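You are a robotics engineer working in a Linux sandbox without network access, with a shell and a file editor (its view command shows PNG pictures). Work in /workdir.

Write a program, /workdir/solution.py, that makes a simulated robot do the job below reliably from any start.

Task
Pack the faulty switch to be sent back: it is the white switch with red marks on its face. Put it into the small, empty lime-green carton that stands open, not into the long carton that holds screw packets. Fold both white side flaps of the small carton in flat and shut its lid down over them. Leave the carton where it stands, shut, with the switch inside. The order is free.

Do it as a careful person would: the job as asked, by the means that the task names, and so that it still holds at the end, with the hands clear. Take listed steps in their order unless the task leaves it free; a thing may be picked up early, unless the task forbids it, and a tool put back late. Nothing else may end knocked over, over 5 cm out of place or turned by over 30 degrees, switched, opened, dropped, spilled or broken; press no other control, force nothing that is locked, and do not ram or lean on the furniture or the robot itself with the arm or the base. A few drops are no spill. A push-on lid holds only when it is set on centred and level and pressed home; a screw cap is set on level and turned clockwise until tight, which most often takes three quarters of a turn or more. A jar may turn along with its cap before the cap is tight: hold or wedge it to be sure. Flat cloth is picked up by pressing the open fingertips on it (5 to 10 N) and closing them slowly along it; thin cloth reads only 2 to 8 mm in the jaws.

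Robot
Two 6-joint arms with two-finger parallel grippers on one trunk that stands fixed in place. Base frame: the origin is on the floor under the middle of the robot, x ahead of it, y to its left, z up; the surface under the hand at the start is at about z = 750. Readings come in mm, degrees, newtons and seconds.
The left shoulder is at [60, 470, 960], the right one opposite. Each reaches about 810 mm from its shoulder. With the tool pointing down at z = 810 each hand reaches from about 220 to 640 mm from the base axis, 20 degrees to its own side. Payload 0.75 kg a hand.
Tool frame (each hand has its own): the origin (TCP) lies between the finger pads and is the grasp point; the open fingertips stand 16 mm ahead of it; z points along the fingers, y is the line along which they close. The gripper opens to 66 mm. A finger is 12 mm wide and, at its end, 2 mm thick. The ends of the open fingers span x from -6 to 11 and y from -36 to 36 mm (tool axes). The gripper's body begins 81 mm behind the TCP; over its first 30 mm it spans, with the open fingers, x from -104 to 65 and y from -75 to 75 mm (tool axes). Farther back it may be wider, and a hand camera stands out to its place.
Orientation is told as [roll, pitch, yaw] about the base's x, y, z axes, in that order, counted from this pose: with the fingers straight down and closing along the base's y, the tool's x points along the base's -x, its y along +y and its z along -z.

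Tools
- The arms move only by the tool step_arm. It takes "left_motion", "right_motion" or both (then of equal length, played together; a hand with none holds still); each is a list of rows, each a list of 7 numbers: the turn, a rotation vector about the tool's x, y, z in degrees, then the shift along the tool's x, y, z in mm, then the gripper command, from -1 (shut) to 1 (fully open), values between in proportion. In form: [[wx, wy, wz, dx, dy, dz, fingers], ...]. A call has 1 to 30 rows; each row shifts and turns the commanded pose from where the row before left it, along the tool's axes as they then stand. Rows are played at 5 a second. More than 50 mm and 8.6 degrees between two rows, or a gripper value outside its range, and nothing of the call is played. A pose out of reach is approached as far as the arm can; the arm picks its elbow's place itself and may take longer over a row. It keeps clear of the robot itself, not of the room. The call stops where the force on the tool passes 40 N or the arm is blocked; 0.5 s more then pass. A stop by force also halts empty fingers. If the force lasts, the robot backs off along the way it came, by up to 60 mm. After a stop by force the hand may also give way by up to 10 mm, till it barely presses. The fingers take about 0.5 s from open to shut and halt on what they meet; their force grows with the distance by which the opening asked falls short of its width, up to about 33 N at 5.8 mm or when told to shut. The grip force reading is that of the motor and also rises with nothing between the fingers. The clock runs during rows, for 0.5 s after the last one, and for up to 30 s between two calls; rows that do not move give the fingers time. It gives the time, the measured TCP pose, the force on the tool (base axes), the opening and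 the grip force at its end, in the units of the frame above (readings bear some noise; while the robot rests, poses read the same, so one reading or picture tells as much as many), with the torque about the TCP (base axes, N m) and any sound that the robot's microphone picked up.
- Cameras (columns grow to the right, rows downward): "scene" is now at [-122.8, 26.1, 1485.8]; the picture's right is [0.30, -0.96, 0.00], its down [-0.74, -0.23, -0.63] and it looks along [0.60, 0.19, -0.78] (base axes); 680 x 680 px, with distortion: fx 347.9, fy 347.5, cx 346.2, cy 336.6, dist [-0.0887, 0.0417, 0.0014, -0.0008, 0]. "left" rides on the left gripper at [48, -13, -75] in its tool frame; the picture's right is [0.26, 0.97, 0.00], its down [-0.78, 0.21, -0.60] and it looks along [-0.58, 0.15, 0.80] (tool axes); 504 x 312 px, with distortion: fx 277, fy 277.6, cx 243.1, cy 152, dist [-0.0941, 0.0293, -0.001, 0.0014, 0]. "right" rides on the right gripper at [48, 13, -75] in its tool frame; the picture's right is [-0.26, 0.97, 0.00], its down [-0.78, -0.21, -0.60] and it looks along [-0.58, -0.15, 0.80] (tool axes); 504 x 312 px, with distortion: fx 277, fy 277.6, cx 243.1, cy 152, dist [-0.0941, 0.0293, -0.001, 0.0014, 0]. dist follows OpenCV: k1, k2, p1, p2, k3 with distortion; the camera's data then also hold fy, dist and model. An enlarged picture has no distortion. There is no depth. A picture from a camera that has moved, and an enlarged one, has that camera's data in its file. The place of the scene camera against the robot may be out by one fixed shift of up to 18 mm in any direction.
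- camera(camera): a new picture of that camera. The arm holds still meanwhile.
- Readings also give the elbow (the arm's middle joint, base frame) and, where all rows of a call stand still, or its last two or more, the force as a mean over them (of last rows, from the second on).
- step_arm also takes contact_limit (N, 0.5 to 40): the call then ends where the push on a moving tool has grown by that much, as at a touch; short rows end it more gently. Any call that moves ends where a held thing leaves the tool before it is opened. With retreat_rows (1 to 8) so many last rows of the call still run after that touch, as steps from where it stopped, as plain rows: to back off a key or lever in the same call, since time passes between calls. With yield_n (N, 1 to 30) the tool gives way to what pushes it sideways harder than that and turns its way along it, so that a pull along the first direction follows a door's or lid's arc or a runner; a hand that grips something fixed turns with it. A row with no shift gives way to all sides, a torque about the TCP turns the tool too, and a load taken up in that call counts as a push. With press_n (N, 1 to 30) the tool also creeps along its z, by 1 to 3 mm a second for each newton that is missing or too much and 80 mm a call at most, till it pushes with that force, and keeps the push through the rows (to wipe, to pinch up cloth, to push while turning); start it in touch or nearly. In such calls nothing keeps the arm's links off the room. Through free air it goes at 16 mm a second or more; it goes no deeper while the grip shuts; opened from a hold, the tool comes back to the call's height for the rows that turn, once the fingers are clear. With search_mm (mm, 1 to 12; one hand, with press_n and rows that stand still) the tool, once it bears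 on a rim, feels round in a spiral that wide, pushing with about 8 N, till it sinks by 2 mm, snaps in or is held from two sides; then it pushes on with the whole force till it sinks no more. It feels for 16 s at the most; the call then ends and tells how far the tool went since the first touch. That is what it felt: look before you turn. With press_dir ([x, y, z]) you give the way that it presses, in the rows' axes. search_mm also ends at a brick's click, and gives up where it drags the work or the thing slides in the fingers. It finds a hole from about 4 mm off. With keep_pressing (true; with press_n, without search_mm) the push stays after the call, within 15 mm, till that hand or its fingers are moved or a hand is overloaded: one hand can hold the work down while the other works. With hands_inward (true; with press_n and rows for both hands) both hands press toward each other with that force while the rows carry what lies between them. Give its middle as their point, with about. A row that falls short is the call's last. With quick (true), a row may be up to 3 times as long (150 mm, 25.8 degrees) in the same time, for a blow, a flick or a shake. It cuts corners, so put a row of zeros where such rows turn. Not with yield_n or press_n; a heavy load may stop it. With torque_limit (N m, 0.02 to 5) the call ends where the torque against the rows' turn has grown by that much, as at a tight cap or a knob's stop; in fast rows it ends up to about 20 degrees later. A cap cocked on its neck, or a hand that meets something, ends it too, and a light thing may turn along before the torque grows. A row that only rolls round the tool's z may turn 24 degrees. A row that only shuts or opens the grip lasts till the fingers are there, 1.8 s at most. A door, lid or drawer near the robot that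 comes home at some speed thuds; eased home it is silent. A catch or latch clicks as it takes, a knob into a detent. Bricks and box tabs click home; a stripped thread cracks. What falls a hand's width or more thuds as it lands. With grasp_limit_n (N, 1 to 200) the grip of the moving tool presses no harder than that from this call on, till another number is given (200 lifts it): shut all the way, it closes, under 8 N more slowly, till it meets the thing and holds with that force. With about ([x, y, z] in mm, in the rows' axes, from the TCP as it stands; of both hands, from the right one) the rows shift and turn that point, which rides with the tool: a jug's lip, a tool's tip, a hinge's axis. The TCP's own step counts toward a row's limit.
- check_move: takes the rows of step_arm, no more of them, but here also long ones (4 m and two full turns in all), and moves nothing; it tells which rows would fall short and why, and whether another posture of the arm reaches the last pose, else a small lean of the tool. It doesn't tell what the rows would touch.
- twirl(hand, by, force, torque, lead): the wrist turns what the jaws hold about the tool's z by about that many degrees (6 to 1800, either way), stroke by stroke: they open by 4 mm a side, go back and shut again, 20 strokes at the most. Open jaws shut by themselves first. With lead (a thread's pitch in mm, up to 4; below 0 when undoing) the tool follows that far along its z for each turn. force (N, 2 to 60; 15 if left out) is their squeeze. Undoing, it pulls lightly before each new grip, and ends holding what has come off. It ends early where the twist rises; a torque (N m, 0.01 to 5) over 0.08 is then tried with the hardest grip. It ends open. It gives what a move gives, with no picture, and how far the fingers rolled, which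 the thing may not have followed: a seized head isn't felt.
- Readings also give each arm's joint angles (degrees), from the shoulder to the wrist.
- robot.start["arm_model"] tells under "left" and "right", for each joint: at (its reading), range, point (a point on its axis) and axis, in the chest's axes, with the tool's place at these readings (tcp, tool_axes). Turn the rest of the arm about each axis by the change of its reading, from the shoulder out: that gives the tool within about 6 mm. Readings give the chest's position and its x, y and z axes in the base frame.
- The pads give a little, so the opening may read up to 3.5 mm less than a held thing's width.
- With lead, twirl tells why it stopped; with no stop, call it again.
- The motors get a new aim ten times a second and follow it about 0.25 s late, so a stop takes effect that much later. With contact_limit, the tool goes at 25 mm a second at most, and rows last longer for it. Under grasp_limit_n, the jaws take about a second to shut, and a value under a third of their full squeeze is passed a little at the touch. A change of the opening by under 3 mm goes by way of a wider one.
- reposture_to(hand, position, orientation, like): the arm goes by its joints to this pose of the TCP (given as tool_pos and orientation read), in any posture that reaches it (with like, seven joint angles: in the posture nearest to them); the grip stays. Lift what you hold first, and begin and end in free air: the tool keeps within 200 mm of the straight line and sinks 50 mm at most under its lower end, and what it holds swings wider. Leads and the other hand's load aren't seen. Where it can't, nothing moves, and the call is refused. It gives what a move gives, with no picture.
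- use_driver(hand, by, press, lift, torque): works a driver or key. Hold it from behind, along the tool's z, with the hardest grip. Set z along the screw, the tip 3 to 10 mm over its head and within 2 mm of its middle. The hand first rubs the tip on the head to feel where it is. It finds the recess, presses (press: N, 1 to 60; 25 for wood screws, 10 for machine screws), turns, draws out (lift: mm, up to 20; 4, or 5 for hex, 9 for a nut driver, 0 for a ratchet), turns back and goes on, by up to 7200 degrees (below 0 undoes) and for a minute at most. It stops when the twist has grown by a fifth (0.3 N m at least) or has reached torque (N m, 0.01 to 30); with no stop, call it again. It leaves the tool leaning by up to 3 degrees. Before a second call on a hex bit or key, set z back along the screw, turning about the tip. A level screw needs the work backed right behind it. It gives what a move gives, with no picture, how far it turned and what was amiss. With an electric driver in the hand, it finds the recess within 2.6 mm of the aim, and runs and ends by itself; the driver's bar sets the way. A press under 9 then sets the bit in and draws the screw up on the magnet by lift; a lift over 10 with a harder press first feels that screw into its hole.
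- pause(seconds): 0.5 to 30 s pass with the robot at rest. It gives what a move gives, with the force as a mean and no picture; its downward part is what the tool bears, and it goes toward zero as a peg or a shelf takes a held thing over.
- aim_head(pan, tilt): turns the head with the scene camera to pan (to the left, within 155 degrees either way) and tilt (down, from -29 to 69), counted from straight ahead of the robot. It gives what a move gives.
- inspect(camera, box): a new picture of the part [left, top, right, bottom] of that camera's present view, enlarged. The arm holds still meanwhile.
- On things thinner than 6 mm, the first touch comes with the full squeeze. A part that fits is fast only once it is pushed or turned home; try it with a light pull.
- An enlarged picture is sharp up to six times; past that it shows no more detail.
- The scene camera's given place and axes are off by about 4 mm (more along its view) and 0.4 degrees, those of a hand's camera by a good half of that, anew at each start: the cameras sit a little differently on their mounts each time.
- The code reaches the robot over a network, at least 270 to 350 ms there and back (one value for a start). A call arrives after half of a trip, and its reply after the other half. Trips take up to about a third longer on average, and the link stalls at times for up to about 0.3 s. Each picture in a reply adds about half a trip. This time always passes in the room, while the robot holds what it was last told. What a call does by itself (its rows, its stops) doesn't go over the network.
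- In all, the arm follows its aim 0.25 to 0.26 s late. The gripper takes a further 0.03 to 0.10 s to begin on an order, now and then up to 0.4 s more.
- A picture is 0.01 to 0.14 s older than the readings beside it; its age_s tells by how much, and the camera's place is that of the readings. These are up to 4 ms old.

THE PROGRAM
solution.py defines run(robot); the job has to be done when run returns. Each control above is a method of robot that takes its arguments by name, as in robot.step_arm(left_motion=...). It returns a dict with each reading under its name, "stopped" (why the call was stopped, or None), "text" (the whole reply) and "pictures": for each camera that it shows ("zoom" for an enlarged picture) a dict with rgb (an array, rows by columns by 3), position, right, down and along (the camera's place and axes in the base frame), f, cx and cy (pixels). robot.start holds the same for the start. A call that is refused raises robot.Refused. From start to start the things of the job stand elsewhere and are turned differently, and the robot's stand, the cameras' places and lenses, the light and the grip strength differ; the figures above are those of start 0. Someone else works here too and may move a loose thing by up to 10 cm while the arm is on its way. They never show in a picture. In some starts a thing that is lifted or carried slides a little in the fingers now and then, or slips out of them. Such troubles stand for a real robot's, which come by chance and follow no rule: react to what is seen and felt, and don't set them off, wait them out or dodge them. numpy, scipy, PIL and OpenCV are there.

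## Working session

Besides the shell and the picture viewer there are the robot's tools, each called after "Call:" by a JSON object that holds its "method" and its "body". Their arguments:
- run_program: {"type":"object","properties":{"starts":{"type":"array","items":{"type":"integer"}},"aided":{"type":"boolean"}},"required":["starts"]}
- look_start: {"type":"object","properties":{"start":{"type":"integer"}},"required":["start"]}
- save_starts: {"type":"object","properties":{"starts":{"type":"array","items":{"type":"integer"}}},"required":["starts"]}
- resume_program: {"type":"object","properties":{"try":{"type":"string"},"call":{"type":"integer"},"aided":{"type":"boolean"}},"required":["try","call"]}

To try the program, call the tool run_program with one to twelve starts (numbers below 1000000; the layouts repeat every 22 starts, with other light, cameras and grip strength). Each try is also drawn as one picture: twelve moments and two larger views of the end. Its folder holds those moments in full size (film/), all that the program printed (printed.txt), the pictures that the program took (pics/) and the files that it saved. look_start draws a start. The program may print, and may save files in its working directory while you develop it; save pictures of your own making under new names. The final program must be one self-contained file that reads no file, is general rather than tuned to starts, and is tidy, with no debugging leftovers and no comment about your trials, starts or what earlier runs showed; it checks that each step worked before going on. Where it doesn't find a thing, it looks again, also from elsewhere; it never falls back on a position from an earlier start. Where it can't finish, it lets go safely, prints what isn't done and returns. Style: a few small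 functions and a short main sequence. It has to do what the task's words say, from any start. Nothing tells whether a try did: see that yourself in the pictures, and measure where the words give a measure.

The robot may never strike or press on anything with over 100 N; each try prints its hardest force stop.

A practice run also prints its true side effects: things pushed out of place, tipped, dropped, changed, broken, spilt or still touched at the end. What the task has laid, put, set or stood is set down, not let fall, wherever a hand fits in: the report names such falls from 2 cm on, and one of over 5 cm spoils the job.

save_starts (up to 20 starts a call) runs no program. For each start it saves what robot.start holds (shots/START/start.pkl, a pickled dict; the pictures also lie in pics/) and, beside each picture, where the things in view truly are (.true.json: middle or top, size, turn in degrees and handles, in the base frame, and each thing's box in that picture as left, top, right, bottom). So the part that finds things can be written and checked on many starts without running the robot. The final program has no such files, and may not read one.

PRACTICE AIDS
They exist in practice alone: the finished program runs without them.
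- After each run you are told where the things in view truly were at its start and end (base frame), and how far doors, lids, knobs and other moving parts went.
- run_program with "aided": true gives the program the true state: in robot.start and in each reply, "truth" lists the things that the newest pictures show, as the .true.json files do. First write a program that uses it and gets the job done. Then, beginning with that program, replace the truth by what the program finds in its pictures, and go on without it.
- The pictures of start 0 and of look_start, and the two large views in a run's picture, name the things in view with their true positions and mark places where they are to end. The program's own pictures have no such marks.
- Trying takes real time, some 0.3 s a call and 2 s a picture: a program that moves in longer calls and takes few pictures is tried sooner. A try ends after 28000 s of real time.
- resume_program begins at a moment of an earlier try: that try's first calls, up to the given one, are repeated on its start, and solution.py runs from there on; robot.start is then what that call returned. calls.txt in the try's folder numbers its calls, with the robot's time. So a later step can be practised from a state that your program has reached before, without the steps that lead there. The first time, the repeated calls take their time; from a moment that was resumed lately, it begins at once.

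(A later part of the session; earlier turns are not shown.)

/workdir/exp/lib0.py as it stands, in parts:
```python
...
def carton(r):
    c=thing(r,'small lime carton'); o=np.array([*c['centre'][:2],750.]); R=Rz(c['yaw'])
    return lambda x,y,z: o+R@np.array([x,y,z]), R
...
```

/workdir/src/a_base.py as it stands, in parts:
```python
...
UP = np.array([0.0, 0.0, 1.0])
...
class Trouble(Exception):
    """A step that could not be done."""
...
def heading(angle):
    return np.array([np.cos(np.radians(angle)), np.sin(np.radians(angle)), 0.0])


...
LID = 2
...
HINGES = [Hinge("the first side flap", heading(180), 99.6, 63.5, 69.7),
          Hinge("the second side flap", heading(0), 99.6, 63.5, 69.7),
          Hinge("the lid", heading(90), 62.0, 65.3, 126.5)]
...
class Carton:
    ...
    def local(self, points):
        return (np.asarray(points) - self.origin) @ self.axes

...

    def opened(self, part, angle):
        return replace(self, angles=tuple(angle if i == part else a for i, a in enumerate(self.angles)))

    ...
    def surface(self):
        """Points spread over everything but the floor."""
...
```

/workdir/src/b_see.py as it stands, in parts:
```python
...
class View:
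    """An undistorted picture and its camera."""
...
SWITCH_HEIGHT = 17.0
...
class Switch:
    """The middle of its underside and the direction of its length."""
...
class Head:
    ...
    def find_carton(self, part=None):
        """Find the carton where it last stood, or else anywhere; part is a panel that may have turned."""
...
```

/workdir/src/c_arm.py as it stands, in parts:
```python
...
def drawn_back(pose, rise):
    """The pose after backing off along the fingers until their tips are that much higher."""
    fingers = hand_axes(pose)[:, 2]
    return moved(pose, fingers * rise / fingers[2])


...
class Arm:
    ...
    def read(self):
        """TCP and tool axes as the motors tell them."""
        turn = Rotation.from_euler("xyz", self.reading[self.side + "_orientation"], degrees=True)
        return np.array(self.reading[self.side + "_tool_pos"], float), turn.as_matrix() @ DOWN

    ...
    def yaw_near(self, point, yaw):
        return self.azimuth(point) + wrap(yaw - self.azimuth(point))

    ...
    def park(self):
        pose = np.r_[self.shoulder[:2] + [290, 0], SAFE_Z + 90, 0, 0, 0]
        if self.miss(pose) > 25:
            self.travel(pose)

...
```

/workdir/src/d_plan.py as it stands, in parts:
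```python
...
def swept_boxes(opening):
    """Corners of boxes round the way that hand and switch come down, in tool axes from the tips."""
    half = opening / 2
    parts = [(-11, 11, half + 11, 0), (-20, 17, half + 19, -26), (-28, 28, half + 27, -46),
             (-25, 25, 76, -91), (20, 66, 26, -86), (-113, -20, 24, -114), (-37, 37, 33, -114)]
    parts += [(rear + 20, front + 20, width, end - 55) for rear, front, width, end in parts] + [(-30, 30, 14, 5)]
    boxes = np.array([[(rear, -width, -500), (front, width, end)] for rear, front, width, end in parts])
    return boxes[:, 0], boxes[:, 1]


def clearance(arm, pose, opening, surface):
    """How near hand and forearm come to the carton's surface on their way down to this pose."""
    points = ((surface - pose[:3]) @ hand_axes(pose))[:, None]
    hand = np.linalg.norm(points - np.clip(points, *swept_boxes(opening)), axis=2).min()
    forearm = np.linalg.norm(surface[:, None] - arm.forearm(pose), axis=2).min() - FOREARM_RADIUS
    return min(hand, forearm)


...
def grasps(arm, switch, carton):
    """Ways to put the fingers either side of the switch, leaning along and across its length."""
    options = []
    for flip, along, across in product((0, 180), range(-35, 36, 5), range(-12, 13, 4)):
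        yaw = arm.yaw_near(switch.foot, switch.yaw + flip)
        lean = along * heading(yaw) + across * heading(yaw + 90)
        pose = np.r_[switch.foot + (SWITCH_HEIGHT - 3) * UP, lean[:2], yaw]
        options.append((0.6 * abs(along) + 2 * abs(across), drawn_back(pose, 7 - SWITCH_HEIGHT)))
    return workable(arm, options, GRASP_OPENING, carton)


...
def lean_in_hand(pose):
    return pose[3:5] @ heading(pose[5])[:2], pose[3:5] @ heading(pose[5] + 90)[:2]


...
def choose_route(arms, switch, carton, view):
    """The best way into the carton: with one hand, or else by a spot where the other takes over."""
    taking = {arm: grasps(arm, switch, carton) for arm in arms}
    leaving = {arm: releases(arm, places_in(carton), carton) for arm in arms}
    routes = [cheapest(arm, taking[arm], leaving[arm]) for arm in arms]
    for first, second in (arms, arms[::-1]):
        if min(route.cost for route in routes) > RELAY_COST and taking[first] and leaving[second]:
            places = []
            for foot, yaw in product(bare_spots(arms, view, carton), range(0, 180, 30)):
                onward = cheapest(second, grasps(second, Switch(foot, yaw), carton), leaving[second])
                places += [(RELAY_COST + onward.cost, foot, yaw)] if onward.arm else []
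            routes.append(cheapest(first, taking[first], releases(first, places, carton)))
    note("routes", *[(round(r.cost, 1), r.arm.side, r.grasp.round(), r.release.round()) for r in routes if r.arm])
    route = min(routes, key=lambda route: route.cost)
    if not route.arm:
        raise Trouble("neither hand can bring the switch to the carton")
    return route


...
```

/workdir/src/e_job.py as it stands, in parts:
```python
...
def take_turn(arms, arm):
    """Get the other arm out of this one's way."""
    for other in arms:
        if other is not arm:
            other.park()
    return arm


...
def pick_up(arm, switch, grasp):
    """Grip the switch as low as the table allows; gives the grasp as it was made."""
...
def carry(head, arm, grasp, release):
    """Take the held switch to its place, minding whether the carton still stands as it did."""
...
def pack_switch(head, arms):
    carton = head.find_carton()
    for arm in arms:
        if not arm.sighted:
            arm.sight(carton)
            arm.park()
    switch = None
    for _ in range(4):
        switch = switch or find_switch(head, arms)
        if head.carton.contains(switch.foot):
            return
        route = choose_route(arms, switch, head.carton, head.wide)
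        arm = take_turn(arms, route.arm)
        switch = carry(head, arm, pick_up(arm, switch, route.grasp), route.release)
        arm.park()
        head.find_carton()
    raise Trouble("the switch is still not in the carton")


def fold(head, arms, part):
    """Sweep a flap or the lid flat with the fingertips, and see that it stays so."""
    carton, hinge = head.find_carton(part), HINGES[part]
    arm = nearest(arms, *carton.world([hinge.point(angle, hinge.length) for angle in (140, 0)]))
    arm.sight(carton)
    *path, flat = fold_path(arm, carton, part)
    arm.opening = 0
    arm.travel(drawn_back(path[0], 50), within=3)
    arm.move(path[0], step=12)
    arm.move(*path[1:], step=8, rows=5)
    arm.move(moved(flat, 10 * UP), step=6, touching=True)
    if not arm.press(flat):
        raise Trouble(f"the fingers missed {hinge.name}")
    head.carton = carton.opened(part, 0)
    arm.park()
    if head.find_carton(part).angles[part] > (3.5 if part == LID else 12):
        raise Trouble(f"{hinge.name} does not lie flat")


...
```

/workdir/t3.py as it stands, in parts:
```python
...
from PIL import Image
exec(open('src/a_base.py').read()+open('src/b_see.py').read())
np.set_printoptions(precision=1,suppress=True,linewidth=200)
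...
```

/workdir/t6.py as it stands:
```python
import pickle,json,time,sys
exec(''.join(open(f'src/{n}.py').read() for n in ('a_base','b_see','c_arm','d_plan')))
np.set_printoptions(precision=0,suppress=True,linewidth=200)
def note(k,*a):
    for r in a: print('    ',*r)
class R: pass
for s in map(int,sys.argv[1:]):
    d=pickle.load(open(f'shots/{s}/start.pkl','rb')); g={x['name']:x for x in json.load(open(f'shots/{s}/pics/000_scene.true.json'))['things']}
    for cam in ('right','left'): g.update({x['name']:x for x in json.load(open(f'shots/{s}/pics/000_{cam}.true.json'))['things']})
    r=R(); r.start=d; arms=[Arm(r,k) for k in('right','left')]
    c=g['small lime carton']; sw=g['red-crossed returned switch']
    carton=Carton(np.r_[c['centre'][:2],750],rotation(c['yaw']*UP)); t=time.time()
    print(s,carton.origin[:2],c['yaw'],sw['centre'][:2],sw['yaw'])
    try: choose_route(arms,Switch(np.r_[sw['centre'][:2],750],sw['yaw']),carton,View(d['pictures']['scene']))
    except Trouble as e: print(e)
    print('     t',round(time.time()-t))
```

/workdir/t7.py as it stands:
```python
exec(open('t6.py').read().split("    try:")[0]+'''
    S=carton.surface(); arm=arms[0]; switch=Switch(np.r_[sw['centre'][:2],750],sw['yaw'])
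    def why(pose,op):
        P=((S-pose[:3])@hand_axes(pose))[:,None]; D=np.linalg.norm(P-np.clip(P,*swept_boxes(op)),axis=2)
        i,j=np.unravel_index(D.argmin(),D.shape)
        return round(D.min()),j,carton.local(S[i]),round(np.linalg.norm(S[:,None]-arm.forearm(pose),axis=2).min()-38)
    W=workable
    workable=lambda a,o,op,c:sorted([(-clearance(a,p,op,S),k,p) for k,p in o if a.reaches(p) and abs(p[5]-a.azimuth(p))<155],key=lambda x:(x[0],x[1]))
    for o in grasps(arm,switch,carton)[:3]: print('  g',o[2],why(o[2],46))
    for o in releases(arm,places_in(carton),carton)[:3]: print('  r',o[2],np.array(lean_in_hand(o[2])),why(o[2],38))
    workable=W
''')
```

```bash
cd /workdir; python3 t7.py 13 35 6; python3 -c "
import json
for s in (13,35):
  for cam in ('scene','right','left'):
    t=json.load(open(f'shots/{s}/pics/000_{cam}.true.json'))['things']
    if cam=='scene':
      for x in t: print(s,cam,{k:v for k,v in x.items() if k!='box'})
"
```

```text
13 [ 437. -191.] 67.0 [455.0, -357.0] 29.0
  g [ 452. -356.  754.  -15.    6.   29.] (3, np.int64(2), array([-100.,  -62.,   64.]), 107)
  g [ 453. -356.  754.  -10.    8.   29.] (3, np.int64(2), array([-100.,  -62.,   64.]), 102)
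  g [ 452. -356.  754.  -19.    3.   29.] (3, np.int64(2), array([-100.,  -62.,   51.]), 113)
  r [ 437. -191.  755.   -6.    8.  -23.] [-9.  5.] (22, np.int64(14), array([-13., -62.,  64.]), 115)
  r [ 447. -168.  755.   -6.    8.  -23.] [-9.  5.] (22, np.int64(14), array([ 13., -62.,  64.]), 113)
  r [ 427. -214.  755.   -8.   -6.  -23.] [-5. -8.] (22, np.int64(4), array([13., 71., 74.]), 106)
35 [ 437. -191.] 67.0 [455.0, -357.0] 29.0
  g [ 452. -356.  754.  -15.    6.   29.] (3, np.int64(2), array([-100.,  -62.,   64.]), 107)
  g [ 453. -356.  754.  -10.    8.   29.] (3, np.int64(2), array([-100.,  -62.,   64.]), 102)
  g [ 452. -356.  754.  -19.    3.   29.] (3, np.int64(2), array([-100.,  -62.,   51.]), 113)
  r [ 437. -191.  755.   -6.    8.  -23.] [-9.  5.] (22, np.int64(14), array([-13., -62.,  64.]), 115)
  r [ 447. -168.  755.   -6.    8.  -23.] [-9.  5.] (22, np.int64(14), array([ 13., -62.,  64.]), 113)
  r [ 427. -214.  755.   -8.   -6.  -23.] [-5. -8.] (22, np.int64(4), array([13., 71., 74.]), 106)
6 [284. 105.] -101.0 [420.0, -26.0] 83.0
  g [418. -19. 754.  -8.  36. -97.] (23, np.int64(11), array([100., 144., 161.]), 94)
  g [418. -20. 754.  -8.  31. -97.] (17, np.int64(9), array([100., 120., 132.]), 83)
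  g [418. -19. 754.  -8.  36.  83.] (16, np.int64(5), array([ 75., 144., 161.]), 94)
  r [284. 105. 755.   9.   4. 169.] [-8. -6.] (23, np.int64(14), array([ 12., -62.,  64.]), 88)
  r [284. 105. 755.   9.   4. -11.] [8. 6.] (16, np.int64(4), array([ 36., -62.,  64.]), 88)
  r [284. 105. 755.   4.   9. 169.] [ -2. -10.] (15, np.int64(4), array([38., 71., 74.]), 90)
13 scene {'name': 'red-crossed returned switch', 'centre': [455.0, -357.0, 758.0], 'size': [58.0, 27.0, 17.0], 'yaw': 29.0, 'tilt': 0, 'foot_top_z': [750.0, 767.0]}
13 scene {'name': 'small lime carton', 'centre': [437.0, -191.0, 784.0], 'size': [200.0, 125.0, 65.0], 'yaw': 67.0, 'tilt': 1, 'foot_top_z': [750.0, 817.0]}
13 scene {'name': 'small lime carton left flap', 'centre': [383.0, -299.0, 839.0], 'handles': [[369.0, -318.0, 867.0]], 'moves': 'turns', 'axis': [0.92, -0.38, 0.02], 'pivot': [398.0, -282.0, 814.0], 'now': 130.2, 'shut_open': [0.0, 175.0]}
13 scene {'name': 'small lime carton right flap', 'centre': [476.0, -77.0, 839.0], 'handles': [[479.0, -53.0, 867.0]], 'moves': 'turns', 'axis': [-0.92, 0.38, -0.02], 'pivot': [474.0, -99.0, 814.0], 'now': 130.0, 'shut_open': [0.0, 175.0]}
13 scene {'name': 'small lime carton lid', 'centre': [337.0, -149.0, 869.0], 'handles': [[302.0, -135.0, 910.0]], 'moves': 'turns', 'axis': [-0.38, -0.92, 0.0], 'pivot': [378.0, -166.0, 816.0], 'now': 130.4, 'shut_open': [0.0, 170.0]}
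13 scene {'name': 'piano switch rocker', 'centre': [455.0, -357.0, 769.0], 'handles': [[462.0, -353.0, 771.0]], 'moves': 'turns', 'axis': [-0.48, 0.87, 0.0], 'pivot': [455.0, -357.0, 767.0], 'now': 0.0, 'shut_open': [0.0, 10.0]}
13 scene {'name': 'spare phone', 'centre': [364.0, -518.0, 755.0], 'size': [72.0, 152.0, 9.0], 'yaw': -82.0, 'tilt': 0, 'foot_top_z': [750.0, 759.0]}
13 scene {'name': 'blue bottle cap', 'centre': [395.0, 183.0, 758.0], 'size': [35.0, 34.0, 16.0], 'yaw': -90.0, 'tilt': 0, 'foot_top_z': [750.0, 766.0]}
13 scene {'name': 'blanking plate', 'centre': [504.0, -476.0, 768.0], 'size': [58.0, 27.0, 6.0], 'yaw': 180.0, 'tilt': 142, 'foot_top_z': [750.0, 786.0]}
13 scene {'name': 'green card scrap', 'centre': [560.0, 34.0, 753.0], 'corners': [[589.0, 18.0, 752.0], [554.0, 66.0, 754.0], [531.0, 50.0, 753.0], [566.0, 2.0, 753.0]], 'top_z': 755.0, 'own_corners': [[531.0, 50.0, 753.0], [566.0, 2.0, 753.0], [589.0, 18.0, 752.0], [554.0, 66.0, 754.0]], 'lies_open': 1.0}
13 scene {'name': 'blanking plate', 'centre': [568.0, -465.0, 782.0], 'size': [58.0, 27.0, 6.0], 'yaw': -97.0, 'tilt': 180, 'foot_top_z': [779.0, 785.0]}
13 scene {'name': 'blanking plate', 'centre': [553.0, -473.0, 766.0], 'size': [58.0, 27.0, 6.0], 'yaw': 37.0, 'tilt': 90, 'foot_top_z': [752.0, 779.0]}
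13 scene {'name': 'earbud case lid', 'centre': [449.0, -618.0, 774.0], 'handles': [[435.0, -632.0, 772.0]], 'moves': 'turns', 'axis': [-0.74, 0.67, 0.03], 'pivot': [463.0, -601.0, 768.0], 'now': -0.0, 'shut_open': [0.0, 100.0]}
13 scene {'name': 'blanking plate', 'centre': [556.0, -500.0, 765.0], 'size': [58.0, 27.0, 6.0], 'yaw': -180.0, 'tilt': 90, 'foot_top_z': [752.0, 779.0]}
13 scene {'name': 'clear wrapper', 'centre': [584.0, -75.0, 754.0], 'corners': [[630.0, -33.0, 752.0], [560.0, -17.0, 755.0], [535.0, -113.0, 752.0], [613.0, -132.0, 752.0]], 'top_z': 766.0, 'own_corners': [[613.0, -132.0, 752.0], [630.0, -33.0, 752.0], [560.0, -17.0, 755.0], [535.0, -113.0, 752.0]], 'lies_open': 0.98}
13 scene {'name': 'green bottle cap', 'centre': [541.0, -538.0, 762.0], 'size': [31.0, 30.0, 11.0], 'yaw': -90.0, 'tilt': 0, 'foot_top_z': [756.0, 767.0]}
35 scene {'name': 'red-crossed returned switch', 'centre': [455.0, -357.0, 758.0], 'size': [58.0, 27.0, 17.0], 'yaw': 29.0, 'tilt': 0, 'foot_top_z': [750.0, 767.0]}
35 scene {'name': 'small lime carton', 'centre': [437.0, -191.0, 784.0], 'size': [200.0, 125.0, 65.0], 'yaw': 67.0, 'tilt': 1, 'foot_top_z': [750.0, 817.0]}
35 scene {'name': 'small lime carton left flap', 'centre': [383.0, -299.0, 839.0], 'handles': [[369.0, -318.0, 867.0]], 'moves': 'turns', 'axis': [0.92, -0.38, 0.02], 'pivot': [398.0, -282.0, 814.0], 'now': 130.2, 'shut_open': [0.0, 175.0]}
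35 scene {'name': 'small lime carton right flap', 'centre': [476.0, -77.0, 839.0], 'handles': [[479.0, -53.0, 867.0]], 'moves': 'turns', 'axis': [-0.92, 0.38, -0.02], 'pivot': [474.0, -99.0, 814.0], 'now': 130.0, 'shut_open': [0.0, 175.0]}
35 scene {'name': 'small lime carton lid', 'centre': [337.0, -149.0, 869.0], 'handles': [[302.0, -135.0, 910.0]], 'moves': 'turns', 'axis': [-0.38, -0.92, 0.0], 'pivot': [378.0, -166.0, 816.0], 'now': 130.4, 'shut_open': [0.0, 170.0]}
35 scene {'name': 'blue bottle cap', 'centre': [395.0, 183.0, 758.0], 'size': [35.0, 34.0, 16.0], 'yaw': -90.0, 'tilt': 0, 'foot_top_z': [750.0, 766.0]}
35 scene {'name': 'spare phone', 'centre': [364.0, -518.0, 755.0], 'size': [72.0, 152.0, 9.0], 'yaw': -82.0, 'tilt': 0, 'foot_top_z': [750.0, 759.0]}
35 scene {'name': 'piano switch rocker', 'centre': [455.0, -357.0, 769.0], 'handles': [[462.0, -353.0, 771.0]], 'moves': 'turns', 'axis': [-0.48, 0.87, 0.0], 'pivot': [455.0, -357.0, 767.0], 'now': 0.0, 'shut_open': [0.0, 10.0]}
35 scene {'name': 'blanking plate', 'centre': [504.0, -476.0, 768.0], 'size': [58.0, 27.0, 6.0], 'yaw': 180.0, 'tilt': 142, 'foot_top_z': [750.0, 786.0]}
35 scene {'name': 'green card scrap', 'centre': [560.0, 34.0, 753.0], 'corners': [[589.0, 18.0, 752.0], [554.0, 66.0, 754.0], [531.0, 50.0, 753.0], [566.0, 2.0, 753.0]], 'top_z': 755.0, 'own_corners': [[531.0, 50.0, 753.0], [566.0, 2.0, 753.0], [589.0, 18.0, 752.0], [554.0, 66.0, 754.0]], 'lies_open': 1.0}
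35 scene {'name': 'earbud case lid', 'centre': [449.0, -618.0, 774.0], 'handles': [[435.0, -632.0, 772.0]], 'moves': 'turns', 'axis': [-0.74, 0.67, 0.03], 'pivot': [463.0, -601.0, 768.0], 'now': -0.0, 'shut_open': [0.0, 100.0]}
35 scene {'name': 'blanking plate', 'centre': [568.0, -465.0, 782.0], 'size': [58.0, 27.0, 6.0], 'yaw': -97.0, 'tilt': 180, 'foot_top_z': [779.0, 785.0]}
35 scene {'name': 'clear wrapper', 'centre': [584.0, -75.0, 754.0], 'corners': [[630.0, -33.0, 752.0], [560.0, -17.0, 755.0], [535.0, -113.0, 752.0], [613.0, -132.0, 752.0]], 'top_z': 766.0, 'own_corners': [[613.0, -132.0, 752.0], [630.0, -33.0, 752.0], [560.0, -17.0, 755.0], [535.0, -113.0, 752.0]], 'lies_open': 0.98}
35 scene {'name': 'earbud case', 'centre': [449.0, -616.0, 760.0], 'size': [56.0, 42.0, 15.0], 'yaw': -42.0, 'tilt': 2, 'foot_top_z': [752.0, 769.0]}
35 scene {'name': 'blanking plate', 'centre': [553.0, -473.0, 766.0], 'size': [58.0, 27.0, 6.0], 'yaw': 37.0, 'tilt': 90, 'foot_top_z': [752.0, 779.0]}
35 scene {'name': 'blanking plate', 'centre': [556.0, -500.0, 765.0], 'size': [58.0, 27.0, 6.0], 'yaw': -180.0, 'tilt': 90, 'foot_top_z': [752.0, 779.0]}
```

```bash
cd /workdir && cat > t8.py <<'EOF'
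exec(open('t6.py').read().split("    try:")[0]+'''
    switch=Switch(np.r_[sw['centre'][:2],750],sw['yaw'])
    for part in (0,1):
        c2=carton.opened(part,0); print('  flap',part)
        try:
            r=choose_route(arms,switch,c2,View(d['pictures']['scene']))
            print('      clear',round(clearance(r.arm,r.grasp,46,c2.surface())),round(clearance(r.arm,r.release,38,c2.surface())),np.array(lean_in_hand(r.grasp)),np.array(lean_in_hand(r.release)),c2.local(r.release[:3]))
        except Trouble as e: print(e)
''')
EOF
python3 t8.py 13 8 18 16 9 6
```

```text
13 [ 437. -191.] 67.0 [455.0, -357.0] 29.0
  flap 0
     94.7 right [ 459. -355.  754.   22.   12.   29.] [ 447. -168.  762.    1.   10.   67.]
      clear 9 13 [25.  0.] [10.  3.] [25.  0. 12.]
  flap 1
neither hand can bring the switch to the carton
8 [368. 114.] 115.0 [399.0, -169.0] -154.0
  flap 0
     155.4 right [ 399. -169.  754.    0.    0.   26.] [ 305. -125.  756.   -2.   10.    0.]
      clear 93 37 [0. 0.] [-2. 10.] [-190.  159.    6.]
  flap 1
     156.0 right [ 399. -169.  754.    0.    0.   26.] [ 305. -125.  756.   -2.   10.    0.]
      clear 50 37 [0. 0.] [-2. 10.] [-190.  159.    6.]
18 [338. 123.] 133.0 [273.0, -228.0] 103.0
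  flap 0
     130.2 right [ 273. -228.  754.    0.    0.  103.] [ 259. -125.  755.    5.    9.  -30.]
      clear 71 37 [0. 0.] [ 0. 10.] [-128.  227.    5.]
  flap 1
     131.6 right [ 273. -228.  754.    0.    0.  103.] [ 259. -125.  755.    5.    9.  -30.]
      clear 71 37 [0. 0.] [ 0. 10.] [-128.  227.    5.]
16 [300. 152.] -86.0 [349.0, -99.0] -120.0
  flap 0
     106.0 right [350. -97. 754.   5.   9.  60.] [ 266. -100.  754.   -3.   10.  120.]
      clear 27 52 [10. -0.] [10. -2.] [249. -51.   4.]
  flap 1
     67.7 left [ 348. -103.  754.   -7.  -19. -120.] [298. 177. 759.  10.  -1.   4.]
     83.9 right [349. -99. 754.   0.   0.  60.] [266. -50. 753.   0.   0.  90.]
      clear 33 10 [20.  4.] [10. -2.] [-25.  -0.   9.]
9 [411. 244.] -165.0 [383.0, 56.0] 83.0
  flap 0
     129.4 left [385.  62. 754.  12.  29. -97.] [363. 231. 764. -10.  -1. -21.]
      clear 10 8 [-30.   8.] [-9. -5.] [50.  0. 14.]
  flap 1
     111.7 left [386.  63. 754.  16.  33. -97.] [439. 236. 761.   5. -19. 105.]
      clear 22 9 [-35.  12.] [-20.   1.] [-25.  15.  11.]
6 [284. 105.] -101.0 [420.0, -26.0] 83.0
  flap 0
     108.7 right [418. -22. 754.  -9.  21.  83.] [284. 105. 759.   4.   9.  79.]
     198.6 right [418. -19. 754.  -8.  36. -97.] [ 239. -150.  755.  -26.   15.  -30.]
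      clear 13 9 [20. 12.] [10. -2.] [0. 0. 9.]
  flap 1
     153.4 right [418. -22. 754.  -9.  21.  83.] [239. -75. 753.   8.  18.  60.]
      clear 13 53 [20. 12.] [20.  2.] [185. -10.   3.]
```

```bash
cd /workdir && cat > t9.py <<'EOF'
exec(open('t6.py').read().split("    try:")[0]+'''
    switch=Switch(np.r_[sw['centre'][:2],750],sw['yaw'])
    for c2,name in ((carton,'open'),(carton.opened(0,0),'flap0')):
      S=c2.surface()
      for arm in arms:
        for off in (-14,0,14):
            sw2=Switch(switch.foot+off*heading(switch.yaw),switch.yaw)
            o=sorted(grasps(arm,sw2,c2),key=lambda x:x[0])[:1]
            for k,p in o: print('   ',name,arm.side,off,round(k),np.array(lean_in_hand(p)),p[5],round(clearance(arm,p,46,S)))
''')
EOF
python3 t9.py 13 6 9 21
```

```text
13 [ 437. -191.] 67.0 [455.0, -357.0] 29.0
    flap0 right -14 25 [35.  0.] 28.99999999999999 24
    flap0 right 0 48 [30.  0.] 28.999999999999986 11
    flap0 right 14 81 [35. 12.] 28.999999999999996 8
6 [284. 105.] -101.0 [420.0, -26.0] 83.0
    open right -14 36 [-35.  -0.] -97.0 21
    open right 0 57 [-35. -12.] -97.00000000000001 23
    open right 14 68 [30. 12.] 83.0 14
    flap0 right -14 36 [-35.  -0.] -97.0 21
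    flap0 right 0 57 [-35. -12.] -97.00000000000001 23
    flap0 right 14 68 [30. 12.] 83.0 14
9 [411. 244.] -165.0 [383.0, 56.0] 83.0
    open right -14 46 [-30.   8.] -97.00000000000003 23
    open left -14 51 [-30.  12.] -96.99999999999997 23
    open left 0 56 [-35.  12.] -96.99999999999997 22
    open left 14 73 [-35.   8.] -97.0 9
    flap0 right -14 46 [-30.   8.] -97.00000000000003 23
    flap0 left -14 51 [-30.  12.] -96.99999999999997 23
    flap0 left 0 56 [-35.  12.] -96.99999999999997 22
    flap0 left 14 73 [-35.   8.] -97.0 9
21 [307. -93.] 70.0 [297.0, -282.0] -72.0
    open right -14 21 [30.  0.] 108.00000000000001 30
    open right 0 18 [25. -0.] 107.99999999999999 29
    open right 14 15 [20.  0.] 108.0 27
    flap0 right -14 11 [10.  0.] 108.00000000000001 25
    flap0 right 0 3 [0. 0.] 107.99999999999999 32
    flap0 right 14 3 [0. 0.] 108.0 46
```

```bash
cd /workdir && python3 - <<'EOF'
import re
p='src/d_plan.py'; s=open(p).read()
s=s.replace('[(-30, 30, 14, 5)]','[(-36, 36, 14, 5)]')
s=s.replace('''    """Ways to put the fingers either side of the switch, leaning along and across its length."""
    options = []
    for flip, along, across in product((0, 180), range(-35, 36, 5), range(-12, 13, 4)):
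        yaw = arm.yaw_near(switch.foot, switch.yaw + flip)
        lean = along * heading(yaw) + across * heading(yaw + 90)
        pose = np.r_[switch.foot + (SWITCH_HEIGHT - 3) * UP, lean[:2], yaw]
        options.append((0.6 * abs(along) + 2 * abs(across), drawn_back(pose, 7 - SWITCH_HEIGHT)))
''','''    """Ways to put the fingers either side of the switch: leaning along or across it, or off its middle."""
    options = []
    for flip, along, across, offset in product((0, 180), range(-35, 36, 5), range(-12, 13, 4), (-12, 0, 12)):
        yaw = arm.yaw_near(switch.foot, switch.yaw + flip)
        lean = along * heading(yaw) + across * heading(yaw + 90)
        pose = np.r_[switch.foot + offset * heading(yaw) + (SWITCH_HEIGHT - 3) * UP, lean[:2], yaw]
        options.append((0.6 * abs(along) + 2 * abs(across) + abs(offset), drawn_back(pose, 7 - SWITCH_HEIGHT)))
''')
s=s.replace('''    route = min(routes, key=lambda route: route.cost)
    if not route.arm:
        raise Trouble("neither hand can bring the switch to the carton")
    return route
''','''    return min(routes, key=lambda route: route.cost)
''')
open(p,'w').write(s)
p='src/e_job.py'; s=open(p).read()
s=s.replace('''        arm = take_turn(arms, route.arm)
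        switch = carry(head, arm, pick_up(arm, switch, route.grasp), route.release)
        arm.park()
        head.find_carton()
''','''        if route.arm:
            arm = take_turn(arms, route.arm)
            switch = carry(head, arm, pick_up(arm, switch, route.grasp), route.release)
            arm.park()
            head.find_carton()
        else:
            flap_in_the_way = int(head.carton.local(switch.foot)[0] > 0)
            fold(head, arms, flap_in_the_way)
''')
s=s.replace('''    carton, hinge = head.find_carton(part), HINGES[part]
    arm = nearest''','''    carton, hinge = head.find_carton(part), HINGES[part]
    if carton.is_flat(part):
        return
    arm = nearest''')
s=s.replace('''    if head.find_carton(part).angles[part] > (3.5 if part == LID else 12):''','''    if not head.find_carton(part).is_flat(part):''')
open(p,'w').write(s)
p='src/a_base.py'; s=open(p).read()
s=s.replace('''    def opened(self''','''    def is_flat(self, part):
        return self.angles[part] < (3.5 if part == LID else 12)

    def opened(self''')
open(p,'w').write(s)
EOF
./build.sh; (python3 t8.py 13; python3 t6.py 0 6 9 21 20) > /tmp/a.txt & python3 t6.py 8 14 16 18 1 2 3 > /tmp/b.txt; wait; cat /tmp/a.txt /tmp/b.txt; python3 mont.py /tmp/m.png 2 680 shots/13/pics/000_scene.png shots/9/pics/000_scene.png
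```

```text
13 [ 437. -191.] 67.0 [455.0, -357.0] 29.0
  flap 0
     87.9 right [ 448. -361.  754.   17.   10.   29.] [ 457. -145.  760.    1.   10.   67.]
      clear 16 13 [20.  0.] [10.  3.] [50.  0. 10.]
  flap 1
0 [394. 218.] 76.0 [292.0, -86.0] 73.0
     30.2 left [292. -87. 754.  -1.  -5.  73.] [388. 194. 757.  -6.  -8. -14.]
     t 11
6 [284. 105.] -101.0 [420.0, -26.0] 83.0
     102.9 right [418. -22. 754.  -9.  21.  83.] [284. 105. 761.   9.   4. -11.]
     177.7 right [419. -31. 754.   4.  35. -97.] [ 239. -150.  755.  -26.   15.  -30.]
     t 16
9 [411. 244.] -165.0 [383.0, 56.0] 83.0
     107.2 left [386.  63. 754.  16.  33. -97.] [415. 230. 761.   4. -20. 105.]
     174.8 right [381.  51. 754.  -4.  36.  83.] [333. -50. 755.  16.  25.  60.]
     t 23
21 [307. -93.] 70.0 [297.0, -282.0] -72.0
     59.3 right [ 296. -279.  754.   -6.   19.  108.] [307. -93. 760.  -8.   5. 160.]
     t 22
20 [340.  50.] 112.0 [377.0, -164.0] 77.0
     52.8 right [ 378. -160.  754.    4.   19. -103.] [340.  50. 762.  -9.   5.  22.]
     t 11
8 [368. 114.] 115.0 [399.0, -169.0] -154.0
     146.8 right [ 399. -169.  754.    0.    0.   26.] [ 305. -125.  756.   -2.   10.    0.]
     t 12
14 [355. 253.] -39.0 [447.0, -154.0] -169.0
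     78.9 right [ 447. -154.  754.    0.    0.   11.] [273.   0. 753.   0.   0.  90.]
     t 29
16 [300. 152.] -86.0 [349.0, -99.0] -120.0
     105.8 left [ 356.  -90.  754.    8.  -10. -120.] [ 300.  152.  757.    0.    0. -176.]
     96.8 right [350. -97. 754.   5.   9.  60.] [ 266. -100.  754.   -3.   10.  120.]
     t 15
18 [338. 123.] 133.0 [273.0, -228.0] 103.0
     121.8 right [ 273. -228.  754.    0.    0.  103.] [ 259. -125.  755.    5.    9.  -30.]
     t 13
1 [375.  59.] -76.0 [438.0, -184.0] -64.0
     36.0 right [ 438. -183.  754.   -2.    4.  -64.] [375.  59. 757.   5.   9. 194.]
     t 7
2 [ 360. -111.] -75.0 [254.0, -483.0] -30.0
     28.9 right [ 254. -483.  754.    0.    0.  -30.] [ 360. -111.  755.    0.    0.  195.]
     t 6
3 [363.  37.] 15.0 [371.0, -246.0] -106.0
     29.0 right [ 371. -246.  754.    0.    0.   74.] [363.  37. 755.   0.   0. -75.]
     t 8Traceback (most recent call last):
  File "/workdir/t8.py", line 1, in <module>
    exec(open('t6.py').read().split("    try:")[0]+'''
    ~~~~^^^^^^^^^^^^^^^^^^^^^^^^^^^^^^^^^^^^^^^^^^^^^^
        switch=Switch(np.r_[sw['centre'][:2],750],sw['yaw'])
        ^^^^^^^^^^^^^^^^^^^^^^^^^^^^^^^^^^^^^^^^^^^^^^^^^^^^
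    ...<5 lines>...
            except Trouble as e: print(e)
            ^^^^^^^^^^^^^^^^^^^^^^^^^^^^^
    ''')
    ^^^^
  File "<string>", line 20, in <module>
  File "<string>", line 707, in clearance
TypeError: 'NoneType' object is not subscriptable
```

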